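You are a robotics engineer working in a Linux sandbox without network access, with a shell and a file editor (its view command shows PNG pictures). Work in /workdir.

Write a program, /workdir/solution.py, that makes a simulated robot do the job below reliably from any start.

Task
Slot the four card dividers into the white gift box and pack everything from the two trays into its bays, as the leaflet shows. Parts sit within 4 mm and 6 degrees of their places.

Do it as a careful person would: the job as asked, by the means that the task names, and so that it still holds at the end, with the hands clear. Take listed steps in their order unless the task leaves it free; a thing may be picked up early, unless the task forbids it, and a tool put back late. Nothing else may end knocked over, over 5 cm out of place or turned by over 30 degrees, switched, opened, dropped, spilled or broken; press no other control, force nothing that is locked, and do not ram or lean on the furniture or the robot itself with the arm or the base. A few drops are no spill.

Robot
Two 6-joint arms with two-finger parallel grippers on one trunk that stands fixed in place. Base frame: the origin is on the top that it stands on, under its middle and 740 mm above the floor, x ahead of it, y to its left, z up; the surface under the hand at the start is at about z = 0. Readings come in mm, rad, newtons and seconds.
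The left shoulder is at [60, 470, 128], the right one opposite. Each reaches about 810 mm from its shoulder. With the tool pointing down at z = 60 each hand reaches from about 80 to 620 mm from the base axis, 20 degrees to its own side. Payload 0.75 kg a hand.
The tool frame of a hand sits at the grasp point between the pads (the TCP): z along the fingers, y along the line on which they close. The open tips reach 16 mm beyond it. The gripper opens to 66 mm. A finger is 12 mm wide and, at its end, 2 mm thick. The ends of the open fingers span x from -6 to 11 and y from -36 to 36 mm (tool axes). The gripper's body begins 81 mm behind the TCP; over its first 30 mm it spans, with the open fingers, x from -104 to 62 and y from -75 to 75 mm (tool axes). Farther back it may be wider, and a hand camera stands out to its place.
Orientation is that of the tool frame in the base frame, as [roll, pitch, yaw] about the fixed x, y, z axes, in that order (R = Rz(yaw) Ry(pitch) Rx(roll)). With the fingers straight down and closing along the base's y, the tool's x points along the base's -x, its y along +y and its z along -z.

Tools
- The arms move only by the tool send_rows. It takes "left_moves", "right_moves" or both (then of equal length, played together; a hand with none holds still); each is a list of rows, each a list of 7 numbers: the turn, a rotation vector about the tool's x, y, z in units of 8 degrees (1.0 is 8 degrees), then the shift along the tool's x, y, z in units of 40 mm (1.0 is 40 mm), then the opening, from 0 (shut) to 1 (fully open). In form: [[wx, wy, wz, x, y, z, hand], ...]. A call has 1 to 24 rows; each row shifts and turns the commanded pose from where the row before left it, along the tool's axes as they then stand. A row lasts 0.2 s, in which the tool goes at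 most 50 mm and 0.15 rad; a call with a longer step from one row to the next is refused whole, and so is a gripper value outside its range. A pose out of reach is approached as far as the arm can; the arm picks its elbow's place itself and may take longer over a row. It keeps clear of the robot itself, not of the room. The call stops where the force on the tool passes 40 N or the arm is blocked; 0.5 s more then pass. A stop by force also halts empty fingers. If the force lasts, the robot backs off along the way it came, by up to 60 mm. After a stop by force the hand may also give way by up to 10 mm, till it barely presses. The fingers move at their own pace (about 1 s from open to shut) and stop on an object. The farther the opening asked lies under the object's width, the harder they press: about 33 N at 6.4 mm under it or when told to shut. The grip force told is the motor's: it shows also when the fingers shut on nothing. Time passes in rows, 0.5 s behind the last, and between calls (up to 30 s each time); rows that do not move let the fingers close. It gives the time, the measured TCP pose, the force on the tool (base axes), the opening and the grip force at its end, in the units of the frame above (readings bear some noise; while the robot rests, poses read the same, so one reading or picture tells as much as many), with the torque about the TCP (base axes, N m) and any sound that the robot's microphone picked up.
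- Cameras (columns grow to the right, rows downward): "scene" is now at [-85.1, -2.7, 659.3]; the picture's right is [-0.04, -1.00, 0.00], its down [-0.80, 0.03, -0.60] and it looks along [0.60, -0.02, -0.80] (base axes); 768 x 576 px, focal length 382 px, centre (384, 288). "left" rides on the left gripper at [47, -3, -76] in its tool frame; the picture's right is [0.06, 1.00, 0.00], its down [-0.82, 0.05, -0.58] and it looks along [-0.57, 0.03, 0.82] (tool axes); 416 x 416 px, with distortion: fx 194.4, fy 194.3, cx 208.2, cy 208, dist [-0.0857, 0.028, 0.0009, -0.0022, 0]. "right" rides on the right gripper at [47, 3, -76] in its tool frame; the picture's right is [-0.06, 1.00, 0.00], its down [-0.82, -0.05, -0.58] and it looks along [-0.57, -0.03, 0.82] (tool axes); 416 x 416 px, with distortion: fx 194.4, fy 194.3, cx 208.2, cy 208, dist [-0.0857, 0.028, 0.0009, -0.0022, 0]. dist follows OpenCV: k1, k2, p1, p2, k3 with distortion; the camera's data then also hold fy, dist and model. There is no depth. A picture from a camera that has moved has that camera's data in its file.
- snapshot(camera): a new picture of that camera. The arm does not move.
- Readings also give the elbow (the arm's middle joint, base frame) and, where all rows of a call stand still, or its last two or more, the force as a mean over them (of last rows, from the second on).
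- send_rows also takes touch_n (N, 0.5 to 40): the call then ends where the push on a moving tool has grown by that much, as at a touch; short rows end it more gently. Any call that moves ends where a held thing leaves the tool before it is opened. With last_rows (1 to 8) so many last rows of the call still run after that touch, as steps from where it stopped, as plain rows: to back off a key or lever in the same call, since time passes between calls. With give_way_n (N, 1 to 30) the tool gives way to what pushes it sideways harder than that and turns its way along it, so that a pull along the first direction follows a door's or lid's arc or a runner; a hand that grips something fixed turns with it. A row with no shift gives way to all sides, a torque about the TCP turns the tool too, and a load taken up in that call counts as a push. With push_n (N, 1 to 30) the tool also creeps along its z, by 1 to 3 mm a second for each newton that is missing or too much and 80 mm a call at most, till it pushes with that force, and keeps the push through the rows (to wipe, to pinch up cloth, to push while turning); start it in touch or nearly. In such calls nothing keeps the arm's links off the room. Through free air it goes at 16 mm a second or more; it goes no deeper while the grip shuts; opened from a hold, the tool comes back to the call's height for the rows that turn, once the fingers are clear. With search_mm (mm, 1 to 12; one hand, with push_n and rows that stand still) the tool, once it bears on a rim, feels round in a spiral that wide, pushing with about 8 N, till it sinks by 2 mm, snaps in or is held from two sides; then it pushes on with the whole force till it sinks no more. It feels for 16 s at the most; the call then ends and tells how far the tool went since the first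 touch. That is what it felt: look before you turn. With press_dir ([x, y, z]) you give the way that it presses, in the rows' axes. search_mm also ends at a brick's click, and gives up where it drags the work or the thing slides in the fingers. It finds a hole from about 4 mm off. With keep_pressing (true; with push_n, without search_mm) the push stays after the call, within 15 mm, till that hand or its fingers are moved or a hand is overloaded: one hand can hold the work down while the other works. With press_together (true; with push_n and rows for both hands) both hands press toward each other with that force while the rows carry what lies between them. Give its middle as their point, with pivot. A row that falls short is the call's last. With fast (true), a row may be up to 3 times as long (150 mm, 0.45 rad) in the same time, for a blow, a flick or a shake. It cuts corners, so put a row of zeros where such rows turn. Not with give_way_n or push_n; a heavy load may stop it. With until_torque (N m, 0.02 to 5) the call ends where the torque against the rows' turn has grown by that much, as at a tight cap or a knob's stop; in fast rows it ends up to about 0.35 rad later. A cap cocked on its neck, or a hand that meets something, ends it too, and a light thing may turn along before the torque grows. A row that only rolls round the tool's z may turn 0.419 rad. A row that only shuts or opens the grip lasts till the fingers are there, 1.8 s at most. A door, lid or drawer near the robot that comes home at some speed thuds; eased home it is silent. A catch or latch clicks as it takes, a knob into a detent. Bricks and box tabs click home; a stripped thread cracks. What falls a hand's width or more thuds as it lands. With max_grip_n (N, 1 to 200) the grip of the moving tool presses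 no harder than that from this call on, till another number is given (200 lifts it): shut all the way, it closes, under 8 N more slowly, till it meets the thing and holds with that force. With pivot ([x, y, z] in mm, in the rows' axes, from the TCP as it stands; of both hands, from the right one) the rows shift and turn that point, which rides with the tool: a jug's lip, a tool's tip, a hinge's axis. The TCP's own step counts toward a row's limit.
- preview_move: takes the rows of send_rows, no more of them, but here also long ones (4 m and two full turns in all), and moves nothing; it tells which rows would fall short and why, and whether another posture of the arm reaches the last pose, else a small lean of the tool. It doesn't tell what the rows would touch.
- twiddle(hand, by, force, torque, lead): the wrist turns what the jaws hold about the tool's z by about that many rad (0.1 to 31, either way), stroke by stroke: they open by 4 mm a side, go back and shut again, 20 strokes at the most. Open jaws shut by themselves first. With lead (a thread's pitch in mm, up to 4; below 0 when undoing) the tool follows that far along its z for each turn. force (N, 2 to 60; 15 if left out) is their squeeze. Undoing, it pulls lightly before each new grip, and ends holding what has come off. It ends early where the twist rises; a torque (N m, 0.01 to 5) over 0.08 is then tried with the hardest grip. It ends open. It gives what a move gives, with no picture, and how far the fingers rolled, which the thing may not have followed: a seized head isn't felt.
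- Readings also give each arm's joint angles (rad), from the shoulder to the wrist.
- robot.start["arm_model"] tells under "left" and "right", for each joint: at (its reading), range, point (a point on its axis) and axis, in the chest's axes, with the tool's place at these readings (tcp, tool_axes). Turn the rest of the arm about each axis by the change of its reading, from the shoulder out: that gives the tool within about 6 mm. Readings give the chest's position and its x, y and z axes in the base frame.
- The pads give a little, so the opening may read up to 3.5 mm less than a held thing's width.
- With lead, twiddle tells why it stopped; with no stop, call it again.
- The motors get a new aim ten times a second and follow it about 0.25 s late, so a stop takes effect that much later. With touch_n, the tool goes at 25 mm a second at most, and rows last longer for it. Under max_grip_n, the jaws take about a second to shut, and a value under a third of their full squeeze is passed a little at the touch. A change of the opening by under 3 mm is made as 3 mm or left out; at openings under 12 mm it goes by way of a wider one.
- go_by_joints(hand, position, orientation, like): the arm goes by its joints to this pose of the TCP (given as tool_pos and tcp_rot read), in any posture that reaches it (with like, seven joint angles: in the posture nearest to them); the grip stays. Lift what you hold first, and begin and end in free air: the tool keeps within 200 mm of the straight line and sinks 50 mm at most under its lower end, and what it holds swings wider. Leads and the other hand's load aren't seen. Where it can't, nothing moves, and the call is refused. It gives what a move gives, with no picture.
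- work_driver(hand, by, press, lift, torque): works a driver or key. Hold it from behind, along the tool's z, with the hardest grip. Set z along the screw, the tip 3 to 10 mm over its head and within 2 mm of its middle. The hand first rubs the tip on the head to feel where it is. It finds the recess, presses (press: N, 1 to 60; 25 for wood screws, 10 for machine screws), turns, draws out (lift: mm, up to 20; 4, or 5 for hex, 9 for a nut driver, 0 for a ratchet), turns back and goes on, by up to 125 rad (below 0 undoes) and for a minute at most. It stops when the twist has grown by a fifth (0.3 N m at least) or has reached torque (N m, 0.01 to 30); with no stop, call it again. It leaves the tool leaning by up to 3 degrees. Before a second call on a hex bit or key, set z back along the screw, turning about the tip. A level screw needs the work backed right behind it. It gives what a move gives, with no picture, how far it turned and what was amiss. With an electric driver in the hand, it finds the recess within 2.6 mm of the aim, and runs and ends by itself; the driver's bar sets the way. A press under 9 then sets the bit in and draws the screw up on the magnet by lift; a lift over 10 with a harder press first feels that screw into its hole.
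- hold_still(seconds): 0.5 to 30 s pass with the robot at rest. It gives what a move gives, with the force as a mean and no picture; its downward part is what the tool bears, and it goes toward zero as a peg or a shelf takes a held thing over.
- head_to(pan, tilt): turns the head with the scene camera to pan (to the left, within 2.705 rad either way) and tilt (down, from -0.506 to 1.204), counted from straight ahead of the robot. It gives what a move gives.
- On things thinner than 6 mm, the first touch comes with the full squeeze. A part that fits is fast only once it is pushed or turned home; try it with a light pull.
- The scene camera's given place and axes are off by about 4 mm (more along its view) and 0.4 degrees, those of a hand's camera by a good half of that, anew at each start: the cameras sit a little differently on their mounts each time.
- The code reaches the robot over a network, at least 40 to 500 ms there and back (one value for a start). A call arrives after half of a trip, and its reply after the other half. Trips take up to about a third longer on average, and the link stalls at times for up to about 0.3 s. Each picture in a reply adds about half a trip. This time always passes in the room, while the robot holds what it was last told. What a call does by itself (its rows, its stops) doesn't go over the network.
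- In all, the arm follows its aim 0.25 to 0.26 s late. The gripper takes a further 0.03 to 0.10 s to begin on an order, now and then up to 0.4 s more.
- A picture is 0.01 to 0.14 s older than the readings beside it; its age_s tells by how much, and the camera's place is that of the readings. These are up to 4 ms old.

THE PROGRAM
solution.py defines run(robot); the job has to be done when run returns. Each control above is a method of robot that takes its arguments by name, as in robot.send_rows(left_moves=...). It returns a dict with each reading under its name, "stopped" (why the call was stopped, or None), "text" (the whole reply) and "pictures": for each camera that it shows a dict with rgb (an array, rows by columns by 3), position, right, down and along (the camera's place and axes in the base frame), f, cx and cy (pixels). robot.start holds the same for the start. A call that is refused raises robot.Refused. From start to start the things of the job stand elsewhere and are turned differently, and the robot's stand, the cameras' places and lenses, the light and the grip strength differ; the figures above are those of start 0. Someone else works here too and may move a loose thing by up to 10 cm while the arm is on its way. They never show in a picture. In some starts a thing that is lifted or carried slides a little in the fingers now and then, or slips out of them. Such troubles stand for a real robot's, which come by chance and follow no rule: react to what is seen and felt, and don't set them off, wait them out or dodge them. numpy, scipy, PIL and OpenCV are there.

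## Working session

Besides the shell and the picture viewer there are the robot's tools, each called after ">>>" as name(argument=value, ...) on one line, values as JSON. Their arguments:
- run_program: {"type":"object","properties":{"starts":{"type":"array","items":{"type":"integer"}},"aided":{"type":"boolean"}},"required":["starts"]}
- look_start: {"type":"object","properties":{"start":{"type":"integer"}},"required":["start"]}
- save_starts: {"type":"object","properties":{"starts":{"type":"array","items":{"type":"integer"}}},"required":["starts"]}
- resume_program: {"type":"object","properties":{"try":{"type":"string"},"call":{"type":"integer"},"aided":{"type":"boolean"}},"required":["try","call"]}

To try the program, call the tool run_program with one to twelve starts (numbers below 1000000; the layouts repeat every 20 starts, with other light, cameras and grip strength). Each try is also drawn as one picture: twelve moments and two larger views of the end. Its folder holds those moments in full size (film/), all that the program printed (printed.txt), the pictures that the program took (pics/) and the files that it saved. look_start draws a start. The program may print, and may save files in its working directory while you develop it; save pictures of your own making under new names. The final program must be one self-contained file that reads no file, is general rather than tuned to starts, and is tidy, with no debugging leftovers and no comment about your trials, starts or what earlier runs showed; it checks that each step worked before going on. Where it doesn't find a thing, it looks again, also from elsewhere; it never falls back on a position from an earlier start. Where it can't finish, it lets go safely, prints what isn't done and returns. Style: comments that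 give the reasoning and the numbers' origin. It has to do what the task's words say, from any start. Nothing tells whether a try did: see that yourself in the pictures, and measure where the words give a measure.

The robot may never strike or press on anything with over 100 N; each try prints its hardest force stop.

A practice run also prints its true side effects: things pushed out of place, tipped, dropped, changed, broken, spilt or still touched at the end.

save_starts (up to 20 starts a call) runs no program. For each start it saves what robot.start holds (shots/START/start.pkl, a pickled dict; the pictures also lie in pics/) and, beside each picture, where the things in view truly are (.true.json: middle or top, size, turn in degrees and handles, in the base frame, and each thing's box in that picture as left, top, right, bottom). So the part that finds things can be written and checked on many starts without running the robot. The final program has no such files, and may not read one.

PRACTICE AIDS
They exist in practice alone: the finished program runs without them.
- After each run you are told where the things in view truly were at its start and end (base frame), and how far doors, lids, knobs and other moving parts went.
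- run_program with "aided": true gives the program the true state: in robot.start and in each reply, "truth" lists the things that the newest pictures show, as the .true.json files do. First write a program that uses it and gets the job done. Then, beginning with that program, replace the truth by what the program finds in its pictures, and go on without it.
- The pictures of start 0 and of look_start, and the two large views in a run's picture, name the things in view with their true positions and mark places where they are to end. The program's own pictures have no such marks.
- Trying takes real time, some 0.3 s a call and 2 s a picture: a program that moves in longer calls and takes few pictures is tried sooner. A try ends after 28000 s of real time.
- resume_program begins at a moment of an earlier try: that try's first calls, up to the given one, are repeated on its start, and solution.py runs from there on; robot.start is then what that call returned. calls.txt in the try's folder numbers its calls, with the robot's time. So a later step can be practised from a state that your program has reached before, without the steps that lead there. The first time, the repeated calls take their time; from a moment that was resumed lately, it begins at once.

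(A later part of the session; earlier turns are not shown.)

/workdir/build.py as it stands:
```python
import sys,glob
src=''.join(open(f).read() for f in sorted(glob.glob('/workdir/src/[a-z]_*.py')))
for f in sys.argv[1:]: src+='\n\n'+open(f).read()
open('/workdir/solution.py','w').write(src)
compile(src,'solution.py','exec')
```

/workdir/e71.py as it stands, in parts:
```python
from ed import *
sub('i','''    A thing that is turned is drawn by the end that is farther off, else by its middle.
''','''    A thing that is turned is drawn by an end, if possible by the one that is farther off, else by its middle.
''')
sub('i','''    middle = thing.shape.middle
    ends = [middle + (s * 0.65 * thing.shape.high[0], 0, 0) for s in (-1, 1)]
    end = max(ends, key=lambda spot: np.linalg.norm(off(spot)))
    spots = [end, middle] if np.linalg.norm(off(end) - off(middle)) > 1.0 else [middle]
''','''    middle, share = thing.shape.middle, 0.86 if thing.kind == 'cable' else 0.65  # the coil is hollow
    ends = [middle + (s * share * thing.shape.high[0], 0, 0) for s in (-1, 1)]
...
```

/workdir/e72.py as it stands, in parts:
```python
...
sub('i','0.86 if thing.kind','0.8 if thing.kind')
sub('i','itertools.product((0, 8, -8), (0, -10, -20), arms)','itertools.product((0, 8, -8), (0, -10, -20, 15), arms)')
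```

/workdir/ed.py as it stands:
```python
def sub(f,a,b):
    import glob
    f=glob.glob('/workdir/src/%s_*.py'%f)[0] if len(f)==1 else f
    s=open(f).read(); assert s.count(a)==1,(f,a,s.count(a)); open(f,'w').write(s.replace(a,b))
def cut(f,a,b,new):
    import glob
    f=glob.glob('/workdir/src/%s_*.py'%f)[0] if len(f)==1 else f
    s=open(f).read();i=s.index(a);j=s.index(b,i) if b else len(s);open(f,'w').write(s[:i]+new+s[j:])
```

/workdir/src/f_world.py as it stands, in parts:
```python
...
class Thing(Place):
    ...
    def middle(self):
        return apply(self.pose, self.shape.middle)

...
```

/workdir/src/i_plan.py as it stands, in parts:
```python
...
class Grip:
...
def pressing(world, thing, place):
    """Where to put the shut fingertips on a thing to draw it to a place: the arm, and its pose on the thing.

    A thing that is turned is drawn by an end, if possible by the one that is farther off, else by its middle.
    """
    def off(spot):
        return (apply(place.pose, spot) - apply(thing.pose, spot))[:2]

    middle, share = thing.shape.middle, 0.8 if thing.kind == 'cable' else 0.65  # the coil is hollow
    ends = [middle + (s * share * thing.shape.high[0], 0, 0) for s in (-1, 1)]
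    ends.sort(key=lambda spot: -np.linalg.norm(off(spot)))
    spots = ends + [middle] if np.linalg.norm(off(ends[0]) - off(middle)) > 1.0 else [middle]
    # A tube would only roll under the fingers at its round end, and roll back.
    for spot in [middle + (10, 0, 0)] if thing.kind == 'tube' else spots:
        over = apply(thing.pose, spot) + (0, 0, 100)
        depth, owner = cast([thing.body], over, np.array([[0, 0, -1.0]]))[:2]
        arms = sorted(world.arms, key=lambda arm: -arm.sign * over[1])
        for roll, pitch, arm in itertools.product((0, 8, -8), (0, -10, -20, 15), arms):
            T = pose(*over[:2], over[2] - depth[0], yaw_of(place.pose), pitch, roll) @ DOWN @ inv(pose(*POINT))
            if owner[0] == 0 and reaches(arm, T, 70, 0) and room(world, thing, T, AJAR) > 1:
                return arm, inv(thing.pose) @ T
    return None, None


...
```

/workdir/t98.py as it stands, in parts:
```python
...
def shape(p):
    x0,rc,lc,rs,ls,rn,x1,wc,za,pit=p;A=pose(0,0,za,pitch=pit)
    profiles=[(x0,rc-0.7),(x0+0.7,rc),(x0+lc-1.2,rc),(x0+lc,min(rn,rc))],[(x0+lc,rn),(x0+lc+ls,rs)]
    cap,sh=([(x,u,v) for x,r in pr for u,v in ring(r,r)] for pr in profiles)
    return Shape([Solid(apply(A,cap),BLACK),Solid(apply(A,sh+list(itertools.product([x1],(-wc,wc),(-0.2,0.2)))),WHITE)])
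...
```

```bash
cd /workdir && cat lk.py | head -30; grep " look " runs/039_start41/log.txt | tail -14 | cut -c1-80; grep " force" runs/039_start41/log.txt | tail -28 | head -14
```

```text
"""lk.py run looks... : overlay montage"""
from dev import *
import dev
def load(run,n):
    d=pickle.loads(np.load(f'{run}/look{n:03d}.npz')['d'].tobytes());d['pic']['rgb']=cv2.imdecode(d['pic']['rgb'],1);return d
_s=open('/workdir/shim.py').read();exec(_s[_s.index('def state'):_s.index('_look=')]);CALLS=[0]
if __name__=='__main__':
    run=glob.glob('runs/'+sys.argv[1]+'*'+sys.argv[2])[0];ims=[];sc=float(sys.argv[3])
    for n in sys.argv[4:]:
        raw=n.endswith('r');n=int(n.rstrip('r'));d=load(run,n);v=View(d['pic'])
        im=overlay(v,None if raw else d['uv'],d['fit'],2,rot=d['arm'] is not None,crop=None if d['arm'] else (130,130,650,450)).copy()
        im=cv2.resize(im,None,fx=sc/2,fy=sc/2,interpolation=cv2.INTER_AREA);cv2.putText(im,str(n),(5,20),0,0.7,(255,255,0),2);ims.append(im)
    save(ims,max(1,min(len(ims),int(1400//max(i.shape[1] for i in ims)))))
[1065 1917s] look 12 right fit 0.73 innov 0.3 0.12 
[1070 1931s] look 13 left fit 0.73 innov 0.3 0.13 
[1070 1931s] look 14 right fit 0.72 innov 0.5 0.17 
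[1094 1976s] look 15 left fit 0.73 innov 0.1 0.02 
[1094 1976s] look 16 right fit 0.73 innov 0.4 0.09 
[1099 1990s] look 17 left fit 0.74 innov 0.2 0.08 
[1099 1990s] look 18 right fit 0.72 innov 0.2 0.11 
[1118 2027s] look 19 left fit 0.73 innov 0.1 0.01 
[1118 2027s] look 20 right fit 0.73 innov 0.3 0.10 
[1123 2040s] look 21 left fit 0.74 innov 0.2 0.02 
[1123 2040s] look 22 right fit 0.73 innov 0.2 0.13 
[1144 2082s] look 23 left fit 0.73 innov 0.2 0.07 
[1144 2082s] look 24 right fit 0.72 innov 0.2 0.09 
[1149 2098s] look 25 scene fit 0.81 innov 0.6 0.09 
[1083 1957s]   force [ 0.  0. -3.] tip [259.9 -38.3  22.4]
[1085 1964s]   force [ 0.  0. -3.] tip [260.2 -37.7  22.6]
[1086 1966s]   force [-0.   0.3 -3. ] tip [260.3 -37.2  22.4]
[1087 1968s]   force [-0.1  0.5 -3. ] tip [260.6 -36.7  22.4]
[1088 1969s]   force [-0.2  0.6 -3. ] tip [260.6 -36.1  22.3]
[1089 1970s]   force [ 0.  0. -3.] tip [260.7 -35.8  22.3]
[1110 2013s]   force [ 0.  0. -3.] tip [259.7 -35.7  22.4]
[1112 2020s]   force [ 0.  0. -3.] tip [260.5 -34.9  22.6]
[1113 2021s]   force [ 0.  0. -3.] tip [260.4 -34.9  22.5]
[1136 2067s]   force [ 0.  0. -3.] tip [259.8 -35.1  22.3]
[1137 2073s]   force [ 0.  0. -3.] tip [260.  -34.9  22.6]
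[1138 2075s]   force [-0.2  0.1 -3. ] tip [260.  -34.8  22.4]
[1139 2076s]   force [ 0.  0. -3.] tip [260.1 -34.8  22.4]
```

```bash
cd /workdir && rm -f v/a.png && OMP_NUM_THREADS=1 timeout 100 python3 lk.py 039 41 1.6 18r 24r
```

```text
(no output)
```

View /workdir/v/a.png

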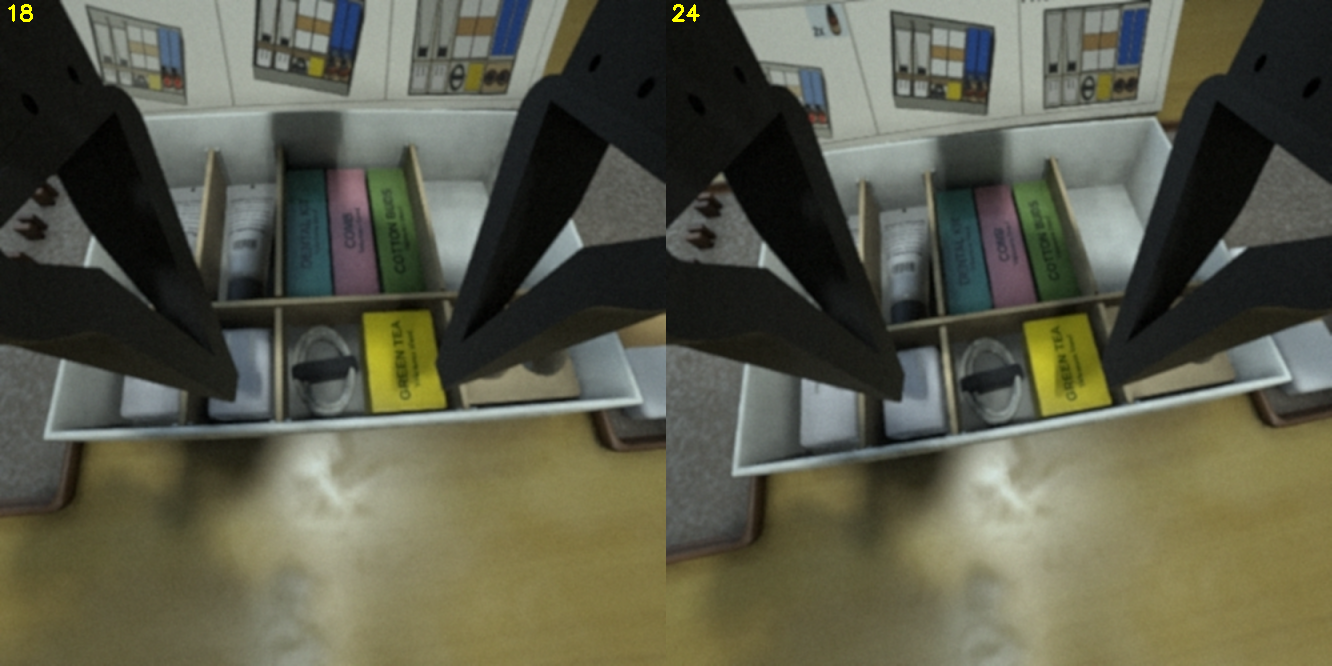

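```bash
cd /workdir && cat > e73.py <<'EOF'
from ed import *
sub('i','itertools.product((0, 8, -8), (0, -10, -20, 15), arms)','itertools.product((0, 8, -8), (0, -10, -20), arms)')
sub('i','''    A thing that is turned is drawn by an end, if possible by the one that is farther off, else by its middle.
''','''    A thing that is turned is drawn by the end that is farther off, else by its middle.
''')
cut('i','    middle, share = thing.shape.middle','    # A tube would only roll','''    middle = thing.shape.middle
    ends = [middle + (s * 0.65 * thing.shape.high[0], 0, 0) for s in (-1, 1)]
    end = max(ends, key=lambda spot: np.linalg.norm(off(spot)))
    spots = [end, middle] if np.linalg.norm(off(end) - off(middle)) > 1.0 else [middle]
''')
EOF
python3 e73.py && python3 build.py shim.py drops.py && cp -r src src_040 && echo ok
```

```text
ok
```

>>> run_program(starts=[52,53,54,55,56,57,58,59], aided=true)

```text
start 52: the program ran to its end; ended at 1833 s after 804 calls; force stops 1, the hardest at 40 N; side effects: none; picture: runs/040_start52/film.png
truly, at the start (base frame, mm): white gift box middle [316.0, -52.0, 31.0], turned -95.0 degrees; short divider middle [440.0, 265.0, 22.0], turned -90.0 degrees; short divider middle [408.0, 265.0, 22.0], turned -90.0 degrees; short divider middle [376.0, 265.0, 22.0], turned -90.0 degrees; long divider middle [473.0, 265.0, 22.0], turned -90.0 degrees; bottle insert middle [258.0, 177.0, 19.0], turned -90.0 degrees; gift bottle middle [258.0, -400.0, 46.0], turned -87.0 degrees; gift bottle middle [261.0, -460.0, 46.0], turned -87.0 degrees; spare battery middle [284.0, 373.0, 36.0], turned -90.0 degrees; travel charger middle [320.0, 257.0, 16.0], turned -90.0 degrees; cream gift tube middle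 [421.0, -239.0, 18.0], turned -87.0 degrees; spare battery middle [284.0, 315.0, 36.0], turned -90.0 degrees; travel charger middle [256.0, 257.0, 16.0], turned -90.0 degrees; cream gift tube middle [424.0, -303.0, 18.0], turned -87.0 degrees; coiled cable middle [324.0, 177.0, 13.0], turned 0.0 degrees; tea carton middle [332.0, -426.0, 19.0], turned 3.0 degrees
truly, at the end (base frame, mm): white gift box middle [316.0, -48.0, 31.0], turned -95.0 degrees; short divider middle [440.0, 265.0, 22.0], turned -90.0 degrees; short divider middle [408.0, 265.0, 22.0], turned -90.0 degrees; short divider middle [376.0, 265.0, 22.0], turned -90.0 degrees; long divider middle [473.0, 265.0, 22.0], turned -90.0 degrees; bottle insert middle [247.0, -134.0, 19.0], turned -96.0 degrees; gift bottle middle [245.0, -150.0, 46.0], turned -112.0 degrees; gift bottle middle [261.0, -460.0, 46.0], turned -87.0 degrees; spare battery middle [284.0, 373.0, 36.0], turned -90.0 degrees; travel charger middle [320.0, 257.0, 16.0], turned -90.0 degrees; cream gift tube middle [420.0, -237.0, 18.0], turned -83.0 degrees; spare battery middle [284.0, 315.0, 36.0], turned -90.0 degrees; travel charger middle [256.0, 257.0, 16.0], turned -90.0 degrees; cream gift tube middle [424.0, -303.0, 18.0], turned -87.0 degrees; coiled cable middle [257.0, -31.0, 13.0], turned -97.0 degrees; tea carton middle [331.0, -426.0, 19.0], turned 3.0 degrees

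start 53: the program ran to its end; ended at 587 s after 199 calls; force stops 1, the hardest at 40 N; side effects: none; picture: runs/040_start53/film.png
truly, at the start (base frame, mm): white gift box middle [337.0, -51.0, 31.0], turned -87.0 degrees; short divider middle [439.0, 262.0, 22.0], turned -89.0 degrees; short divider middle [407.0, 262.0, 22.0], turned -89.0 degrees; short divider middle [375.0, 261.0, 22.0], turned -89.0 degrees; long divider middle [471.0, 263.0, 22.0], turned -89.0 degrees; bottle insert middle [259.0, 171.0, 19.0], turned -89.0 degrees; gift bottle middle [246.0, -393.0, 46.0], turned -90.0 degrees; gift bottle middle [246.0, -453.0, 46.0], turned -90.0 degrees; spare battery middle [280.0, 367.0, 36.0], turned -89.0 degrees; travel charger middle [319.0, 252.0, 16.0], turned -89.0 degrees; cream gift tube middle [418.0, -241.0, 18.0], turned -90.0 degrees; spare battery middle [282.0, 309.0, 36.0], turned -89.0 degrees; travel charger middle [255.0, 251.0, 16.0], turned -89.0 degrees; cream gift tube middle [417.0, -305.0, 18.0], turned -90.0 degrees; coiled cable middle [325.0, 172.0, 13.0], turned 1.0 degrees; tea carton middle [318.0, -424.0, 19.0], turned 0.0 degrees
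truly, at the end (base frame, mm): white gift box middle [198.0, 78.0, 53.0], turned 31.0 degrees; short divider middle [439.0, 262.0, 22.0], turned -89.0 degrees; short divider middle [407.0, 262.0, 22.0], turned -89.0 degrees; short divider middle [210.0, 3.0, 22.0], turned 31.0 degrees; long divider middle [471.0, 263.0, 22.0], turned -89.0 degrees; gift bottle middle [246.0, -393.0, 46.0], turned -90.0 degrees; gift bottle middle [246.0, -453.0, 46.0], turned -90.0 degrees; spare battery middle [280.0, 367.0, 36.0], turned -89.0 degrees; travel charger middle [319.0, 252.0, 16.0], turned -89.0 degrees; cream gift tube middle [418.0, -241.0, 18.0], turned -90.0 degrees; spare battery middle [282.0, 309.0, 36.0], turned -89.0 degrees; travel charger middle [255.0, 251.0, 16.0], turned -89.0 degrees; cream gift tube middle [417.0, -305.0, 18.0], turned -90.0 degrees; tea carton middle [318.0, -424.0, 19.0], turned 0.0 degrees; dental kit carton middle [418.0, -361.0, 13.0], turned -90.0 degrees; comb carton middle [418.0, -411.0, 13.0], turned -90.0 degrees
Stopped: the right arm was stopped: stopped in row 20 (right hand): the force on the tool passed its limit at 40 N (the readings are from after the stop); the commanded pose is now the measured one. Not packed: short divider, tube, insert, cotton buds, bottle.

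start 54: the program ran to its end; ended at 2856 s after 995 calls; force stops 0; side effects: gb tube0 is still touched; picture: runs/040_start54/film.png
truly, at the start (base frame, mm): white gift box middle [325.0, -40.0, 31.0], turned -82.0 degrees; short divider middle [440.0, 265.0, 22.0], turned -90.0 degrees; short divider middle [408.0, 265.0, 22.0], turned -90.0 degrees; short divider middle [376.0, 265.0, 22.0], turned -90.0 degrees; long divider middle [473.0, 265.0, 22.0], turned -90.0 degrees; bottle insert middle [258.0, 177.0, 19.0], turned -90.0 degrees; gift bottle middle [260.0, -390.0, 46.0], turned -90.0 degrees; gift bottle middle [260.0, -450.0, 46.0], turned -90.0 degrees; spare battery middle [284.0, 373.0, 36.0], turned -90.0 degrees; travel charger middle [320.0, 257.0, 16.0], turned -90.0 degrees; cream gift tube middle [431.0, -237.0, 18.0], turned -90.0 degrees; spare battery middle [284.0, 315.0, 36.0], turned -90.0 degrees; travel charger middle [256.0, 257.0, 16.0], turned -90.0 degrees; cream gift tube middle [431.0, -301.0, 18.0], turned -90.0 degrees; coiled cable middle [324.0, 177.0, 13.0], turned 0.0 degrees; tea carton middle [332.0, -420.0, 19.0], turned 0.0 degrees
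truly, at the end (base frame, mm): white gift box middle [324.0, -38.0, 31.0], turned -82.0 degrees; short divider middle [440.0, 265.0, 22.0], turned -90.0 degrees; short divider middle [408.0, 265.0, 22.0], turned -90.0 degrees; short divider middle [376.0, 265.0, 22.0], turned -90.0 degrees; long divider middle [388.0, 18.0, 40.0], turned -84.0 degrees; bottle insert middle [258.0, 177.0, 19.0], turned -90.0 degrees; gift bottle middle [260.0, -390.0, 46.0], turned -90.0 degrees; gift bottle middle [260.0, -450.0, 46.0], turned -90.0 degrees; spare battery middle [284.0, 373.0, 36.0], turned -90.0 degrees; travel charger middle [320.0, 257.0, 16.0], turned -90.0 degrees; cream gift tube middle [328.0, 77.0, 78.0], turned -81.0 degrees; spare battery middle [284.0, 315.0, 36.0], turned -90.0 degrees; travel charger middle [256.0, 257.0, 16.0], turned -90.0 degrees; cream gift tube middle [431.0, -301.0, 18.0], turned -90.0 degrees; coiled cable middle [324.0, 177.0, 13.0], turned 0.0 degrees; tea carton middle [332.0, -420.0, 19.0], turned 0.0 degrees
Stopped: the left arm cannot reach [300.  89. 146.]. Not packed: long divider, tube, cotton buds, cable.
The hands could not be taken away: the left arm cannot reach [300.  89. 146.].

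start 55: the program ran to its end; ended at 2641 s after 941 calls; force stops 0; side effects: none; picture: runs/040_start55/film.png
truly, at the start (base frame, mm): white gift box middle [314.0, -81.0, 31.0], turned -88.0 degrees; short divider middle [436.0, 250.0, 22.0], turned -92.0 degrees; short divider middle [404.0, 252.0, 22.0], turned -92.0 degrees; short divider middle [372.0, 253.0, 22.0], turned -92.0 degrees; long divider middle [469.0, 249.0, 22.0], turned -92.0 degrees; bottle insert middle [250.0, 170.0, 19.0], turned -92.0 degrees; gift bottle middle [250.0, -424.0, 46.0], turned -90.0 degrees; gift bottle middle [250.0, -484.0, 46.0], turned -90.0 degrees; spare battery middle [285.0, 365.0, 36.0], turned -92.0 degrees; travel charger middle [316.0, 247.0, 16.0], turned -92.0 degrees; cream gift tube middle [420.0, -271.0, 18.0], turned -90.0 degrees; spare battery middle [282.0, 307.0, 36.0], turned -92.0 degrees; travel charger middle [252.0, 250.0, 16.0], turned -92.0 degrees; cream gift tube middle [420.0, -335.0, 18.0], turned -90.0 degrees; coiled cable middle [316.0, 167.0, 13.0], turned -2.0 degrees; tea carton middle [322.0, -454.0, 19.0], turned 0.0 degrees
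truly, at the end (base frame, mm): white gift box middle [315.0, -80.0, 31.0], turned -88.0 degrees; short divider middle [436.0, 250.0, 22.0], turned -92.0 degrees; short divider middle [404.0, 252.0, 22.0], turned -92.0 degrees; short divider middle [372.0, 253.0, 22.0], turned -92.0 degrees; long divider middle [337.0, -3.0, 46.0], turned -92.0 degrees; bottle insert middle [120.0, -121.0, 15.0], turned -138.0 degrees; gift bottle middle [143.0, -3.0, 42.0], turned 106.0 degrees; gift bottle middle [250.0, -484.0, 46.0], turned -90.0 degrees; spare battery middle [285.0, 365.0, 36.0], turned -92.0 degrees; travel charger middle [252.0, 21.0, 16.0], turned -89.0 degrees; cream gift tube middle [368.0, -180.0, 45.0], turned -78.0 degrees; spare battery middle [282.0, 307.0, 36.0], turned -92.0 degrees; travel charger middle [250.0, 251.0, 16.0], turned -90.0 degrees; cream gift tube middle [420.0, -335.0, 18.0], turned -90.0 degrees; coiled cable middle [316.0, 167.0, 13.0], turned -2.0 degrees; tea carton middle [322.0, -454.0, 19.0], turned 0.0 degrees

start 56: the program ran to its end; ended at 1079 s after 557 calls; force stops 0; side effects: none; picture: runs/040_start56/film.png
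truly, at the start (base frame, mm): white gift box middle [313.0, -51.0, 31.0], turned -90.0 degrees; short divider middle [440.0, 265.0, 22.0], turned -90.0 degrees; short divider middle [408.0, 265.0, 22.0], turned -90.0 degrees; short divider middle [376.0, 265.0, 22.0], turned -90.0 degrees; long divider middle [473.0, 265.0, 22.0], turned -90.0 degrees; bottle insert middle [258.0, 177.0, 19.0], turned -90.0 degrees; gift bottle middle [246.0, -384.0, 46.0], turned -91.0 degrees; gift bottle middle [244.0, -444.0, 46.0], turned -91.0 degrees; spare battery middle [284.0, 373.0, 36.0], turned -90.0 degrees; travel charger middle [320.0, 257.0, 16.0], turned -90.0 degrees; cream gift tube middle [420.0, -235.0, 18.0], turned -91.0 degrees; spare battery middle [284.0, 315.0, 36.0], turned -90.0 degrees; travel charger middle [256.0, 257.0, 16.0], turned -90.0 degrees; cream gift tube middle [418.0, -299.0, 18.0], turned -91.0 degrees; coiled cable middle [324.0, 177.0, 13.0], turned 0.0 degrees; tea carton middle [317.0, -416.0, 19.0], turned -1.0 degrees
truly, at the end (base frame, mm): white gift box middle [311.0, -51.0, 31.0], turned -89.0 degrees; short divider middle [440.0, 265.0, 22.0], turned -90.0 degrees; short divider middle [408.0, 265.0, 22.0], turned -90.0 degrees; short divider middle [312.0, -108.0, 22.0], turned 1.0 degrees; long divider middle [473.0, 265.0, 22.0], turned -90.0 degrees; bottle insert middle [258.0, 177.0, 19.0], turned -90.0 degrees; gift bottle middle [246.0, -384.0, 46.0], turned -91.0 degrees; gift bottle middle [244.0, -444.0, 46.0], turned -91.0 degrees; spare battery middle [284.0, 373.0, 36.0], turned -90.0 degrees; travel charger middle [320.0, 257.0, 16.0], turned -90.0 degrees; cream gift tube middle [342.0, 57.0, 18.0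], turned -91.0 degrees; spare battery middle [284.0, 315.0, 36.0], turned -90.0 degrees; travel charger middle [256.0, 257.0, 16.0], turned -90.0 degrees; cream gift tube middle [418.0, -299.0, 18.0], turned -91.0 degrees; coiled cable middle [250.0, -40.0, 13.0], turned -87.0 degrees; tea carton middle [250.0, -84.0, 19.0], turned -90.0 degrees

start 57: the program ran to its end; ended at 1273 s after 712 calls; force stops 0; side effects: none; picture: runs/040_start57/film.png
truly, at the start (base frame, mm): white gift box middle [289.0, -51.0, 31.0], turned -87.0 degrees; short divider middle [438.0, 280.0, 22.0], turned -90.0 degrees; short divider middle [406.0, 280.0, 22.0], turned -90.0 degrees; short divider middle [374.0, 281.0, 22.0], turned -90.0 degrees; long divider middle [471.0, 280.0, 22.0], turned -90.0 degrees; bottle insert middle [255.0, 194.0, 19.0], turned -90.0 degrees; gift bottle middle [247.0, -407.0, 46.0], turned -91.0 degrees; gift bottle middle [246.0, -467.0, 46.0], turned -91.0 degrees; spare battery middle [283.0, 389.0, 36.0], turned -90.0 degrees; travel charger middle [318.0, 273.0, 16.0], turned -90.0 degrees; cream gift tube middle [420.0, -256.0, 18.0], turned -91.0 degrees; spare battery middle [282.0, 331.0, 36.0], turned -90.0 degrees; travel charger middle [254.0, 274.0, 16.0], turned -90.0 degrees; cream gift tube middle [419.0, -320.0, 18.0], turned -91.0 degrees; coiled cable middle [321.0, 193.0, 13.0], turned 0.0 degrees; tea carton middle [319.0, -438.0, 19.0], turned -1.0 degrees
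truly, at the end (base frame, mm): white gift box middle [289.0, -51.0, 31.0], turned -87.0 degrees; short divider middle [438.0, 280.0, 22.0], turned -90.0 degrees; short divider middle [406.0, 280.0, 22.0], turned -90.0 degrees; short divider middle [374.0, 281.0, 22.0], turned -90.0 degrees; long divider middle [471.0, 280.0, 22.0], turned -90.0 degrees; bottle insert middle [234.0, -146.0, 19.0], turned 92.0 degrees; gift bottle middle [235.0, -162.0, 46.0], turned -76.0 degrees; gift bottle middle [246.0, -467.0, 46.0], turned -91.0 degrees; spare battery middle [327.0, -158.0, 36.0], turned -87.0 degrees; travel charger middle [223.0, 51.0, 16.0], turned -87.0 degrees; cream gift tube middle [420.0, -256.0, 18.0], turned -91.0 degrees; spare battery middle [280.0, 376.0, 18.0], turned 130.0 degrees; travel charger middle [254.0, 274.0, 16.0], turned -90.0 degrees; cream gift tube middle [419.0, -320.0, 18.0], turned -91.0 degrees; coiled cable middle [321.0, 193.0, 13.0], turned 0.0 degrees; tea carton middle [319.0, -438.0, 19.0], turned -1.0 degrees

start 58: the program ran to its end; ended at 896 s after 453 calls; force stops 0; side effects: none; picture: runs/040_start58/film.png
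truly, at the start (base frame, mm): white gift box middle [329.0, -79.0, 31.0], turned -89.0 degrees; short divider middle [434.0, 257.0, 22.0], turned -91.0 degrees; short divider middle [402.0, 257.0, 22.0], turned -91.0 degrees; short divider middle [370.0, 258.0, 22.0], turned -91.0 degrees; long divider middle [466.0, 256.0, 22.0], turned -91.0 degrees; bottle insert middle [250.0, 172.0, 19.0], turned -91.0 degrees; gift bottle middle [249.0, -415.0, 46.0], turned -93.0 degrees; gift bottle middle [245.0, -475.0, 46.0], turned -93.0 degrees; spare battery middle [280.0, 368.0, 36.0], turned -91.0 degrees; travel charger middle [314.0, 251.0, 16.0], turned -91.0 degrees; cream gift tube middle [428.0, -273.0, 18.0], turned -93.0 degrees; spare battery middle [279.0, 310.0, 36.0], turned -91.0 degrees; travel charger middle [250.0, 252.0, 16.0], turned -91.0 degrees; cream gift tube middle [424.0, -337.0, 18.0], turned -93.0 degrees; coiled cable middle [316.0, 171.0, 13.0], turned -1.0 degrees; tea carton middle [319.0, -450.0, 19.0], turned -3.0 degrees
truly, at the end (base frame, mm): white gift box middle [329.0, -75.0, 31.0], turned -89.0 degrees; short divider middle [434.0, 257.0, 22.0], turned -91.0 degrees; short divider middle [402.0, 258.0, 22.0], turned -91.0 degrees; short divider middle [330.0, -132.0, 22.0], turned 1.0 degrees; long divider middle [466.0, 256.0, 22.0], turned -91.0 degrees; bottle insert middle [250.0, 172.0, 19.0], turned -91.0 degrees; gift bottle middle [249.0, -415.0, 46.0], turned -93.0 degrees; gift bottle middle [245.0, -475.0, 46.0], turned -93.0 degrees; spare battery middle [280.0, 368.0, 36.0], turned -91.0 degrees; travel charger middle [265.0, 21.0, 16.0], turned -91.0 degrees; cream gift tube middle [428.0, -273.0, 18.0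], turned -93.0 degrees; spare battery middle [279.0, 310.0, 36.0], turned -91.0 degrees; travel charger middle [250.0, 252.0, 16.0], turned -91.0 degrees; cream gift tube middle [424.0, -337.0, 18.0], turned -93.0 degrees; coiled cable middle [268.0, -65.0, 13.0], turned -89.0 degrees; tea carton middle [269.0, -109.0, 19.0], turned -89.0 degrees

start 59: the program ran to its end; ended at 1440 s after 638 calls; force stops 0; side effects: none; picture: runs/040_start59/film.png
truly, at the start (base frame, mm): white gift box middle [378.0, -17.0, 31.0], turned -98.0 degrees; short divider middle [430.0, 288.0, 22.0], turned -88.0 degrees; short divider middle [398.0, 287.0, 22.0], turned -88.0 degrees; short divider middle [367.0, 286.0, 22.0], turned -88.0 degrees; long divider middle [463.0, 289.0, 22.0], turned -88.0 degrees; bottle insert middle [251.0, 194.0, 19.0], turned -88.0 degrees; gift bottle middle [255.0, -389.0, 46.0], turned -88.0 degrees; gift bottle middle [258.0, -449.0, 46.0], turned -88.0 degrees; spare battery middle [271.0, 391.0, 36.0], turned -88.0 degrees; travel charger middle [311.0, 276.0, 16.0], turned -88.0 degrees; cream gift tube middle [420.0, -230.0, 18.0], turned -88.0 degrees; spare battery middle [273.0, 333.0, 36.0], turned -88.0 degrees; travel charger middle [247.0, 274.0, 16.0], turned -88.0 degrees; cream gift tube middle [422.0, -294.0, 18.0], turned -88.0 degrees; coiled cable middle [317.0, 196.0, 13.0], turned 2.0 degrees; tea carton middle [328.0, -417.0, 19.0], turned 2.0 degrees
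truly, at the end (base frame, mm): white gift box middle [379.0, -19.0, 31.0], turned -98.0 degrees; short divider middle [431.0, 288.0, 22.0], turned -88.0 degrees; short divider middle [398.0, 296.0, 22.0], turned -88.0 degrees; short divider middle [392.0, 184.0, 17.0], turned -49.0 degrees; long divider middle [462.0, 289.0, 22.0], turned -88.0 degrees; bottle insert middle [309.0, -102.0, 19.0], turned -101.0 degrees; gift bottle middle [307.0, -118.0, 46.0], turned 94.0 degrees; gift bottle middle [258.0, -449.0, 46.0], turned -88.0 degrees; spare battery middle [271.0, 391.0, 36.0], turned -88.0 degrees; travel charger middle [336.0, 94.0, 16.0], turned -98.0 degrees; cream gift tube middle [419.0, 35.0, 18.0], turned -97.0 degrees; spare battery middle [273.0, 333.0, 36.0], turned -88.0 degrees; travel charger middle [247.0, 274.0, 16.0], turned -88.0 degrees; cream gift tube middle [422.0, -294.0, 18.0], turned -88.0 degrees; coiled cable middle [318.0, 196.0, 13.0], turned 2.0 degrees; tea carton middle [328.0, -417.0, 19.0], turned 2.0 degrees
```

```bash
cd /workdir; grep -v " look " runs/040_start53/log.txt | cut -c1-190 | head -50; tail -32 runs/040_start53/calls.txt | cut -c1-110
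```

```text
[0 0s] PLAN [(0, 0.6), (5, 0.0), (8, 0.3), (10, 0.15), (18, 0.45)]
[34 81s] CHECKPOINT 0
[34 81s] route 0.2 s [ 0.  81.3  4.   0.   0.   0. ]
[34 81s] == take short divider left [372.  260.5  22. ] grip [ 0.  0. 36.] [  0.2   0.1 -88.5] w 3
[36 86s]  follow short 0.93/230 on 0.76 TRUE [ 55.1 309.4  21.8] yaw 87 tilt 0 est [ 53.4 310.2  21.9]
[40 92s]  follow short 0.85/234 on 0.73 TRUE [ 54.9 309.5  21.8] yaw 87 tilt 0 est [ 53.2 310.3  21.9]
[44 99s]  follow short 0.85/239 on 0.70 TRUE [ 54.8 309.5  21.8] yaw 87 tilt 0 est [ 53.2 310.1  21.9]
[45 101s] gripped 2.0 25.2 [ 0.6  0.3  1.2 -0.2  0.3 -0.1]
[50 110s]  opened TRUE [24.9 52.8 53.1] yaw 85 tilt 21 est [ 22.5 123.6 137.4]
[51 112s] TROUBLE EVENT dropped short divider 0.6
[56 122s] SEEK short divider 0.85 False
[56 122s] SEEK short divider 0.85 False
[62 138s] examine 1 0.00
[62 138s] examine 32 0.66
[62 138s] RECOVERED short divider 70 s [241.2 -48.1  22. ] yaw -87 tilt 0 TRUE [25.  52.7 53.1] yaw 85 tilt 21 est [-94.    9.7  22.2]
[62 138s] route 0.0 s [  0.  -56.8   4.    0.    0.    0. ]
[63 172s] == take short divider right [241.2 -48.1  22. ] grip [ 0.  0. 36.] [  0.   -0.  -86.8] w 3
[65 177s]  follow short 0.00/0 on 0.68 TRUE [25.  52.7 53.1] yaw 85 tilt 21 est [-94.    9.7  22.2]
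[69 182s]  follow short 0.54/15 on 0.43 TRUE [25.  52.7 53.1] yaw 85 tilt 21 est [-94.    9.7  22.2]
[73 190s]  follow short 0.00/0 on 0.41 TRUE [25.  52.7 53.1] yaw 85 tilt 21 est [-94.    9.7  22.2]
[74 193s] gripped 2.5 24.9 [ 0.1 -0.1  0.1 -0.1  0.1 -0.2]
[76 198s] release [0. 0. 0. 0. 0. 0.] bottom 3.9 at [  0.  -56.8   4. ]
[80 207s] TROUBLE the box is not where it was
[85 223s] SEEK box 0.01 False
[85 223s] SEEK cotton buds 0.04 False
[85 223s] SEEK tea 0.06 False
[85 223s] release [0. 0. 0. 0. 0. 0.] bottom 3.9 at [  0.  -56.8   4. ]
[89 235s] TROUBLE the box is not where it was
[94 251s] SEEK box 0.01 False
[94 251s] SEEK cotton buds 0.06 False
[94 251s] SEEK tea 0.06 False
[94 251s] release [0. 0. 0. 0. 0. 0.] bottom 3.9 at [  0.  -56.8   4. ]
[98 264s] TROUBLE the box is not where it was
[103 280s] SEEK box 0.01 False
[103 280s] SEEK cotton buds 0.06 False
[103 280s] SEEK tea 0.05 False
[103 280s] release [0. 0. 0. 0. 0. 0.] bottom 3.9 at [  0.  -56.8   4. ]
[107 292s] TROUBLE the box is not where it was
[112 309s] SEEK box 0.01 False
[112 309s] SEEK cotton buds 0.04 False
[112 309s] SEEK tea 0.08 False
[112 309s] release [0. 0. 0. 0. 0. 0.] bottom 3.9 at [  0.  -56.8   4. ]
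[116 322s] TROUBLE the box is not where it was
[121 338s] SEEK box 0.01 False
[121 338s] SEEK cotton buds 0.04 False
[121 338s] SEEK tea 0.08 False
[121 338s] release [0. 0. 0. 0. 0. 0.] bottom 3.9 at [  0.  -56.8   4. ]
[125 350s] TROUBLE the box is not where it was
[130 367s] SEEK box 0.01 False
[130 367s] SEEK cotton buds 0.04 False
168 496.5 s send_rows
169 496.9 s snapshot
170 497.3 s snapshot
171 502.2 s send_rows
172 504.5 s send_rows
173 509.3 s send_rows
174 513.4 s send_rows
175 513.6 s snapshot
176 520.6 s send_rows
177 525.3 s send_rows
178 525.6 s snapshot
179 526.1 s snapshot
180 531.0 s send_rows
181 533.2 s send_rows
182 538.1 s send_rows
183 542.1 s send_rows
184 542.4 s snapshot
185 549.5 s send_rows
186 554.4 s send_rows
187 554.8 s snapshot
188 555.2 s snapshot
189 560.0 s send_rows
190 562.4 s send_rows
191 567.3 s send_rows
192 572.0 s send_rows
193 574.2 s send_rows
194 575.3 s go_by_joints
195 577.3 s send_rows
196 579.6 s send_rows
197 581.4 s send_rows
198 585.9 s send_rows
199 586.3 s snapshot
```

View /workdir/runs/040_start53/film.png

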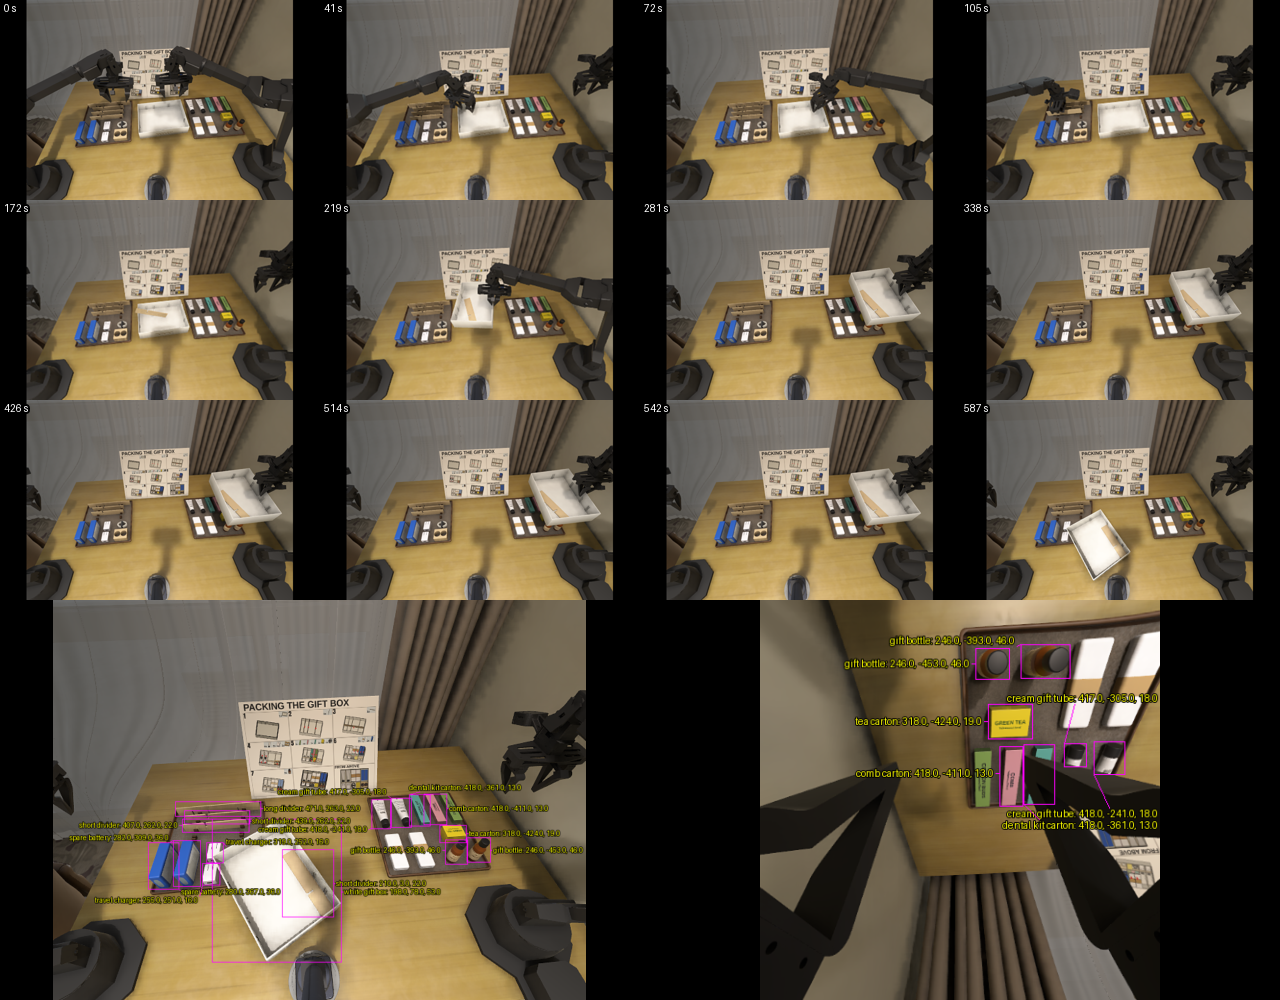

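```bash
cd /workdir && for s in 52 54 55 59; do echo "--- $s"; grep -E "PLAN|EVENT|STEP|RECOV|STOPPED" runs/040_start$s/log.txt | sed -E 's/ +/ /g' | cut -c1-175 | awk '{k=$3 $4 $5; if (c[k]++<3 || $3=="STEP") print}'; done; for s in 56 57 58; do echo "--- $s"; grep -E "EVENT|STEP" runs/040_start$s/log.txt | sed -E 's/\[[^]]*\]//; s/TROUBLE EVENT dropped//' | tr '\n' ' '; done
```

```text
--- 52
[0 0s] PLAN [(8, 0.0), (9, 0.45), (10, 0.45), (12, 0.6), (18, 0.45)]
[51 110s] TROUBLE EVENT dropped insert 0.0
[62 135s] RECOVERED insert 5 s [258.2 175.8 19. ] yaw -1 tilt 0 TRUE [-78. 224. 18.6] yaw 5 tilt 0 est [-76.3 224.2 18.7]
[161 313s] STEP OK
[178 350s] TROUBLE EVENT dropped dental kit 0.45
[189 373s] RECOVERED dental kit 3 s [ 372. -211.6 20.3] yaw 8 tilt 26 
[226 483s] RECOVERED dental kit 4 s [ 243. -205.5 13.2] yaw 5 tilt 33 
[242 546s] STOPPED stopped in row 3 (right hand): the force on the tool passed its limit at 40 N (the readings are from after the stop); the commanded pose is now the measured
[278 651s] RECOVERED dental kit 3 s [ 228.5 -205.9 8.3] yaw 2 tilt 180 
[567 1286s] STEP FAILED the dental kit does not stay in its place
[587 1327s] TROUBLE EVENT dropped cotton buds 0.45
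[599 1352s] RECOVERED cotton buds 46 s [ 377. -279.2 22.3] yaw 5 tilt 11 
[641 1453s] STEP OK
[669 1516s] RECOVERED cable 48 s [317.6 37.8 13. ] yaw 90 tilt 0 TRUE [-5.9 88.9 13.1] yaw -84 tilt 0 est [-4.8 89.1 13.1]
[713 1630s] STEP OK
[744 1696s] RECOVERED bottle 37 s [ 279.4 -251.2 64.1] yaw 19 tilt 1 TRUE [ -11.8 -201.1 64.6] yaw 8 tilt 0 est [ -14.1 -201.9 64.7]
[799 1818s] STEP OK
--- 54
[0 0s] PLAN [(3, 0.75), (4, 0.0), (10, 0.75), (12, 0.6)]
[51 118s] TROUBLE EVENT dropped long divider 0.75
[68 190s] RECOVERED long divider 221 s [381.7 30.6 43.2] yaw 94 tilt 91 TRUE [65.4 62.2 43.4] yaw -7 tilt 92 est [65.4 62.7 43.6]
[335 894s] STEP FAILED the left arm cannot reach [371. -28. 60.]
[358 962s] TROUBLE EVENT dropped tube 0.0
[369 988s] RECOVERED tube 4 s [ 429.3 -238.1 17.9] yaw -0 tilt 0 TRUE [ 80. -211.3 18.9] yaw -7 tilt 2 est [ 79.2 -212.3 18.7]
[470 1254s] RECOVERED tube 107 s [323.6 37.9 17.9] yaw -38 tilt 0 TRUE [ 8.6 72.5 18. ] yaw -49 tilt 2 est [11. 75. 17.8]
[532 1452s] RECOVERED tube 107 s [313. 45.9 17.9] yaw -25 tilt 0 TRUE [-0.2 81.8 18. ] yaw -35 tilt 2 est [ 1.7 84.2 17.9]
[621 1722s] RECOVERED tube 100 s [323.4 33.4 17.9] yaw -36 tilt 0 TRUE [ 9.2 68.4 18.1] yaw -47 tilt 2 est [11.5 70. 17.9]
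[698 1973s] RECOVERED tube 104 s [309.1 48. 17.9] yaw -19 tilt 0 TRUE [-2. 84. 18.1] yaw -29 tilt 2 est [-1. 86.4 18. ]
[798 2272s] RECOVERED tube 102 s [324.2 36.5 17.9] yaw -46 tilt 0 TRUE [11.5 71.1 18.1] yaw -56 tilt 2 est [13.5 72.5 17.9]
[861 2466s] RECOVERED tube 99 s [315. 26.7 17.9] yaw -73 tilt 0 TRUE [ 4.5 64. 18.1] yaw -78 tilt 2 est [ 3. 63.9 18. ]
[913 2653s] RECOVERED tube 101 s [317.9 29.9 17.9] yaw -51 tilt 0 TRUE [ 9.2 68.4 18.1] yaw -55 tilt 2 est [ 6.4 66.7 17.9]
[995 2856s] STEP FAILED the left arm cannot reach [300. 89. 146.]
--- 55
[0 0s] PLAN [(3, 0.75), (4, 0.45), (6, 0.15), (8, 0.75), (18, 0.3)]
[51 97s] TROUBLE EVENT dropped long divider 0.75
[68 162s] RECOVERED long divider 227 s [ 539.1 -131.3 1.5] yaw -55 tilt 90 TRUE [23.6 77.6 47.1] yaw -3 tilt 89 est [222. -53.4 1.6]
[87 261s] RECOVERED long divider 211 s [ 563.6 -130.9 1.5] yaw -113 tilt 90 TRUE [23.5 77.6 47.1] yaw -3 tilt 89 est [246.5 -53.3 1.7]
[132 368s] STEP FAILED no hand can take the long divider to its place
[152 400s] TROUBLE EVENT dropped tube 0.45
[170 464s] RECOVERED tube 102 s [600.7 -94.5 6.7] yaw -177 tilt 170 TRUE [ 53. -102.1 46.4] yaw 9 tilt 38 est [282.2 -18. 6.6]
[221 746s] RECOVERED tube 87 s [590.5 -72. 6.7] yaw -77 tilt 170 TRUE [ 52.5 -102.3 46.4] yaw 9 tilt 38 est [272.5 3. 6.7]
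[233 825s] RECOVERED long divider 174 s [589.5 14.5 1.5] yaw -18 tilt 90 TRUE [24.1 77.4 47.1] yaw -3 tilt 89 est [275.1 88.4 1. ]
[250 918s] RECOVERED tube 90 s [638.4 -97.5 11.8] yaw -169 tilt 161 TRUE [ 52.6 -102.3 46.3] yaw 9 tilt 38 est [321.1 -24.1 11.4]
[268 1015s] RECOVERED tube 81 s [623.7 -55.1 6.7] yaw -71 tilt 170 TRUE [ 52.4 -102.4 46.2] yaw 9 tilt 38 est [307.2 17.9 6.3]
[303 1138s] STEP FAILED no hand can take the tube to its place
[325 1173s] TROUBLE EVENT dropped charger 0.15
[337 1195s] RECOVERED charger 2 s [302.5 240.9 16. ] yaw -87 tilt 0 TRUE [-10.1 321.3 16. ] yaw -87 tilt 180 est [ -6.6 321.8 16. ]
[414 1326s] STEP OK
[443 1381s] RECOVERED insert 59 s [257. -87.4 37. ] yaw 72 tilt 90 TRUE [-59.1 -5.7 37.1] yaw 72 tilt 90 est [-59.3 -5.2 37.1]
[503 1524s] STOPPED stopped in row 4 (right hand): the held thing left the tool; the commanded pose is now the measured one
[522 1567s] RECOVERED insert 56 s [134. 49.7 15. ] yaw 3 tilt 180 
[562 1673s] RECOVERED insert 57 s [136.1 -0. 15. ] yaw 91 tilt 180 
[639 1861s] RECOVERED insert 55 s [ 98.1 -22.1 15. ] yaw 136 tilt 0 
[646 1908s] STEP FAILED the insert is not where it should be
[680 1967s] RECOVERED bottle 33 s [ 271.5 -283.8 36.3] yaw 180 tilt 90 TRUE [ -45.5 -203.2 36.5] yaw 86 tilt 89 est [ -48.6 -203.6 36.8]
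[927 2582s] STEP FAILED the tube cannot be found
--- 59
[0 0s] PLAN [(0, 0.45), (5, 0.6), (6, 0.45), (8, 0.45), (18, 0.75)]
[51 96s] TROUBLE EVENT dropped short divider 0.45
[62 119s] RECOVERED short divider 79 s [403.9 255.3 22.3] yaw -88 tilt 15 TRUE [-20.4 304. 21.8] yaw -80 tilt 0 est [-10.9 274.7 22.2]
[110 445s] STEP FAILED no hand can take the short divider to its place
[131 496s] TROUBLE EVENT dropped tube 0.6
[148 558s] RECOVERED tube 106 s [397.6 -96.4 17.9] yaw 7 tilt 0 TRUE [ 26.7 -72.1 18.4] yaw 16 tilt 2 est [ 28.7 -74.8 18.3]
[221 698s] STEP OK
[239 730s] TROUBLE EVENT dropped charger 0.45
[251 753s] RECOVERED charger 2 s [344.8 136. 22.9] yaw -8 tilt 12 TRUE [-54.1 149.2 23. ] yaw 0 tilt 15 est [-54.7 148.8 22.8]
[373 957s] STEP OK
[402 1010s] RECOVERED insert 62 s [309.9 95.6 77.4] yaw 2 tilt 1 TRUE [-85.5 105.1 77. ] yaw 9 tilt 0 est [-85.9 104.8 77.4]
[487 1164s] STEP OK
[517 1217s] RECOVERED bottle 32 s [359.7 -60.3 18. ] yaw 168 tilt 90 TRUE [-15.3 -42.5 18. ] yaw 86 tilt 90 est [-15.1 -42.9 18.1]
[633 1426s] STEP OK
--- 56
  short divider 0.15  STEP OK   tube 0.3  STEP OK   cable 0.3  STEP OK   tea 0.0  STEP OK --- 57
  charger 0.45  STEP OK   insert 0.6  STEP OK   dental kit 0.45  STEP FAILED no hand can take the dental kit to its place   battery 0.0  STEP OK   bottle 0.15  STEP OK --- 58
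  short divider 0.3  STEP OK   charger 0.3  STEP OK   cable 0.45  STEP OK   tea 0.3  STEP OK 
```

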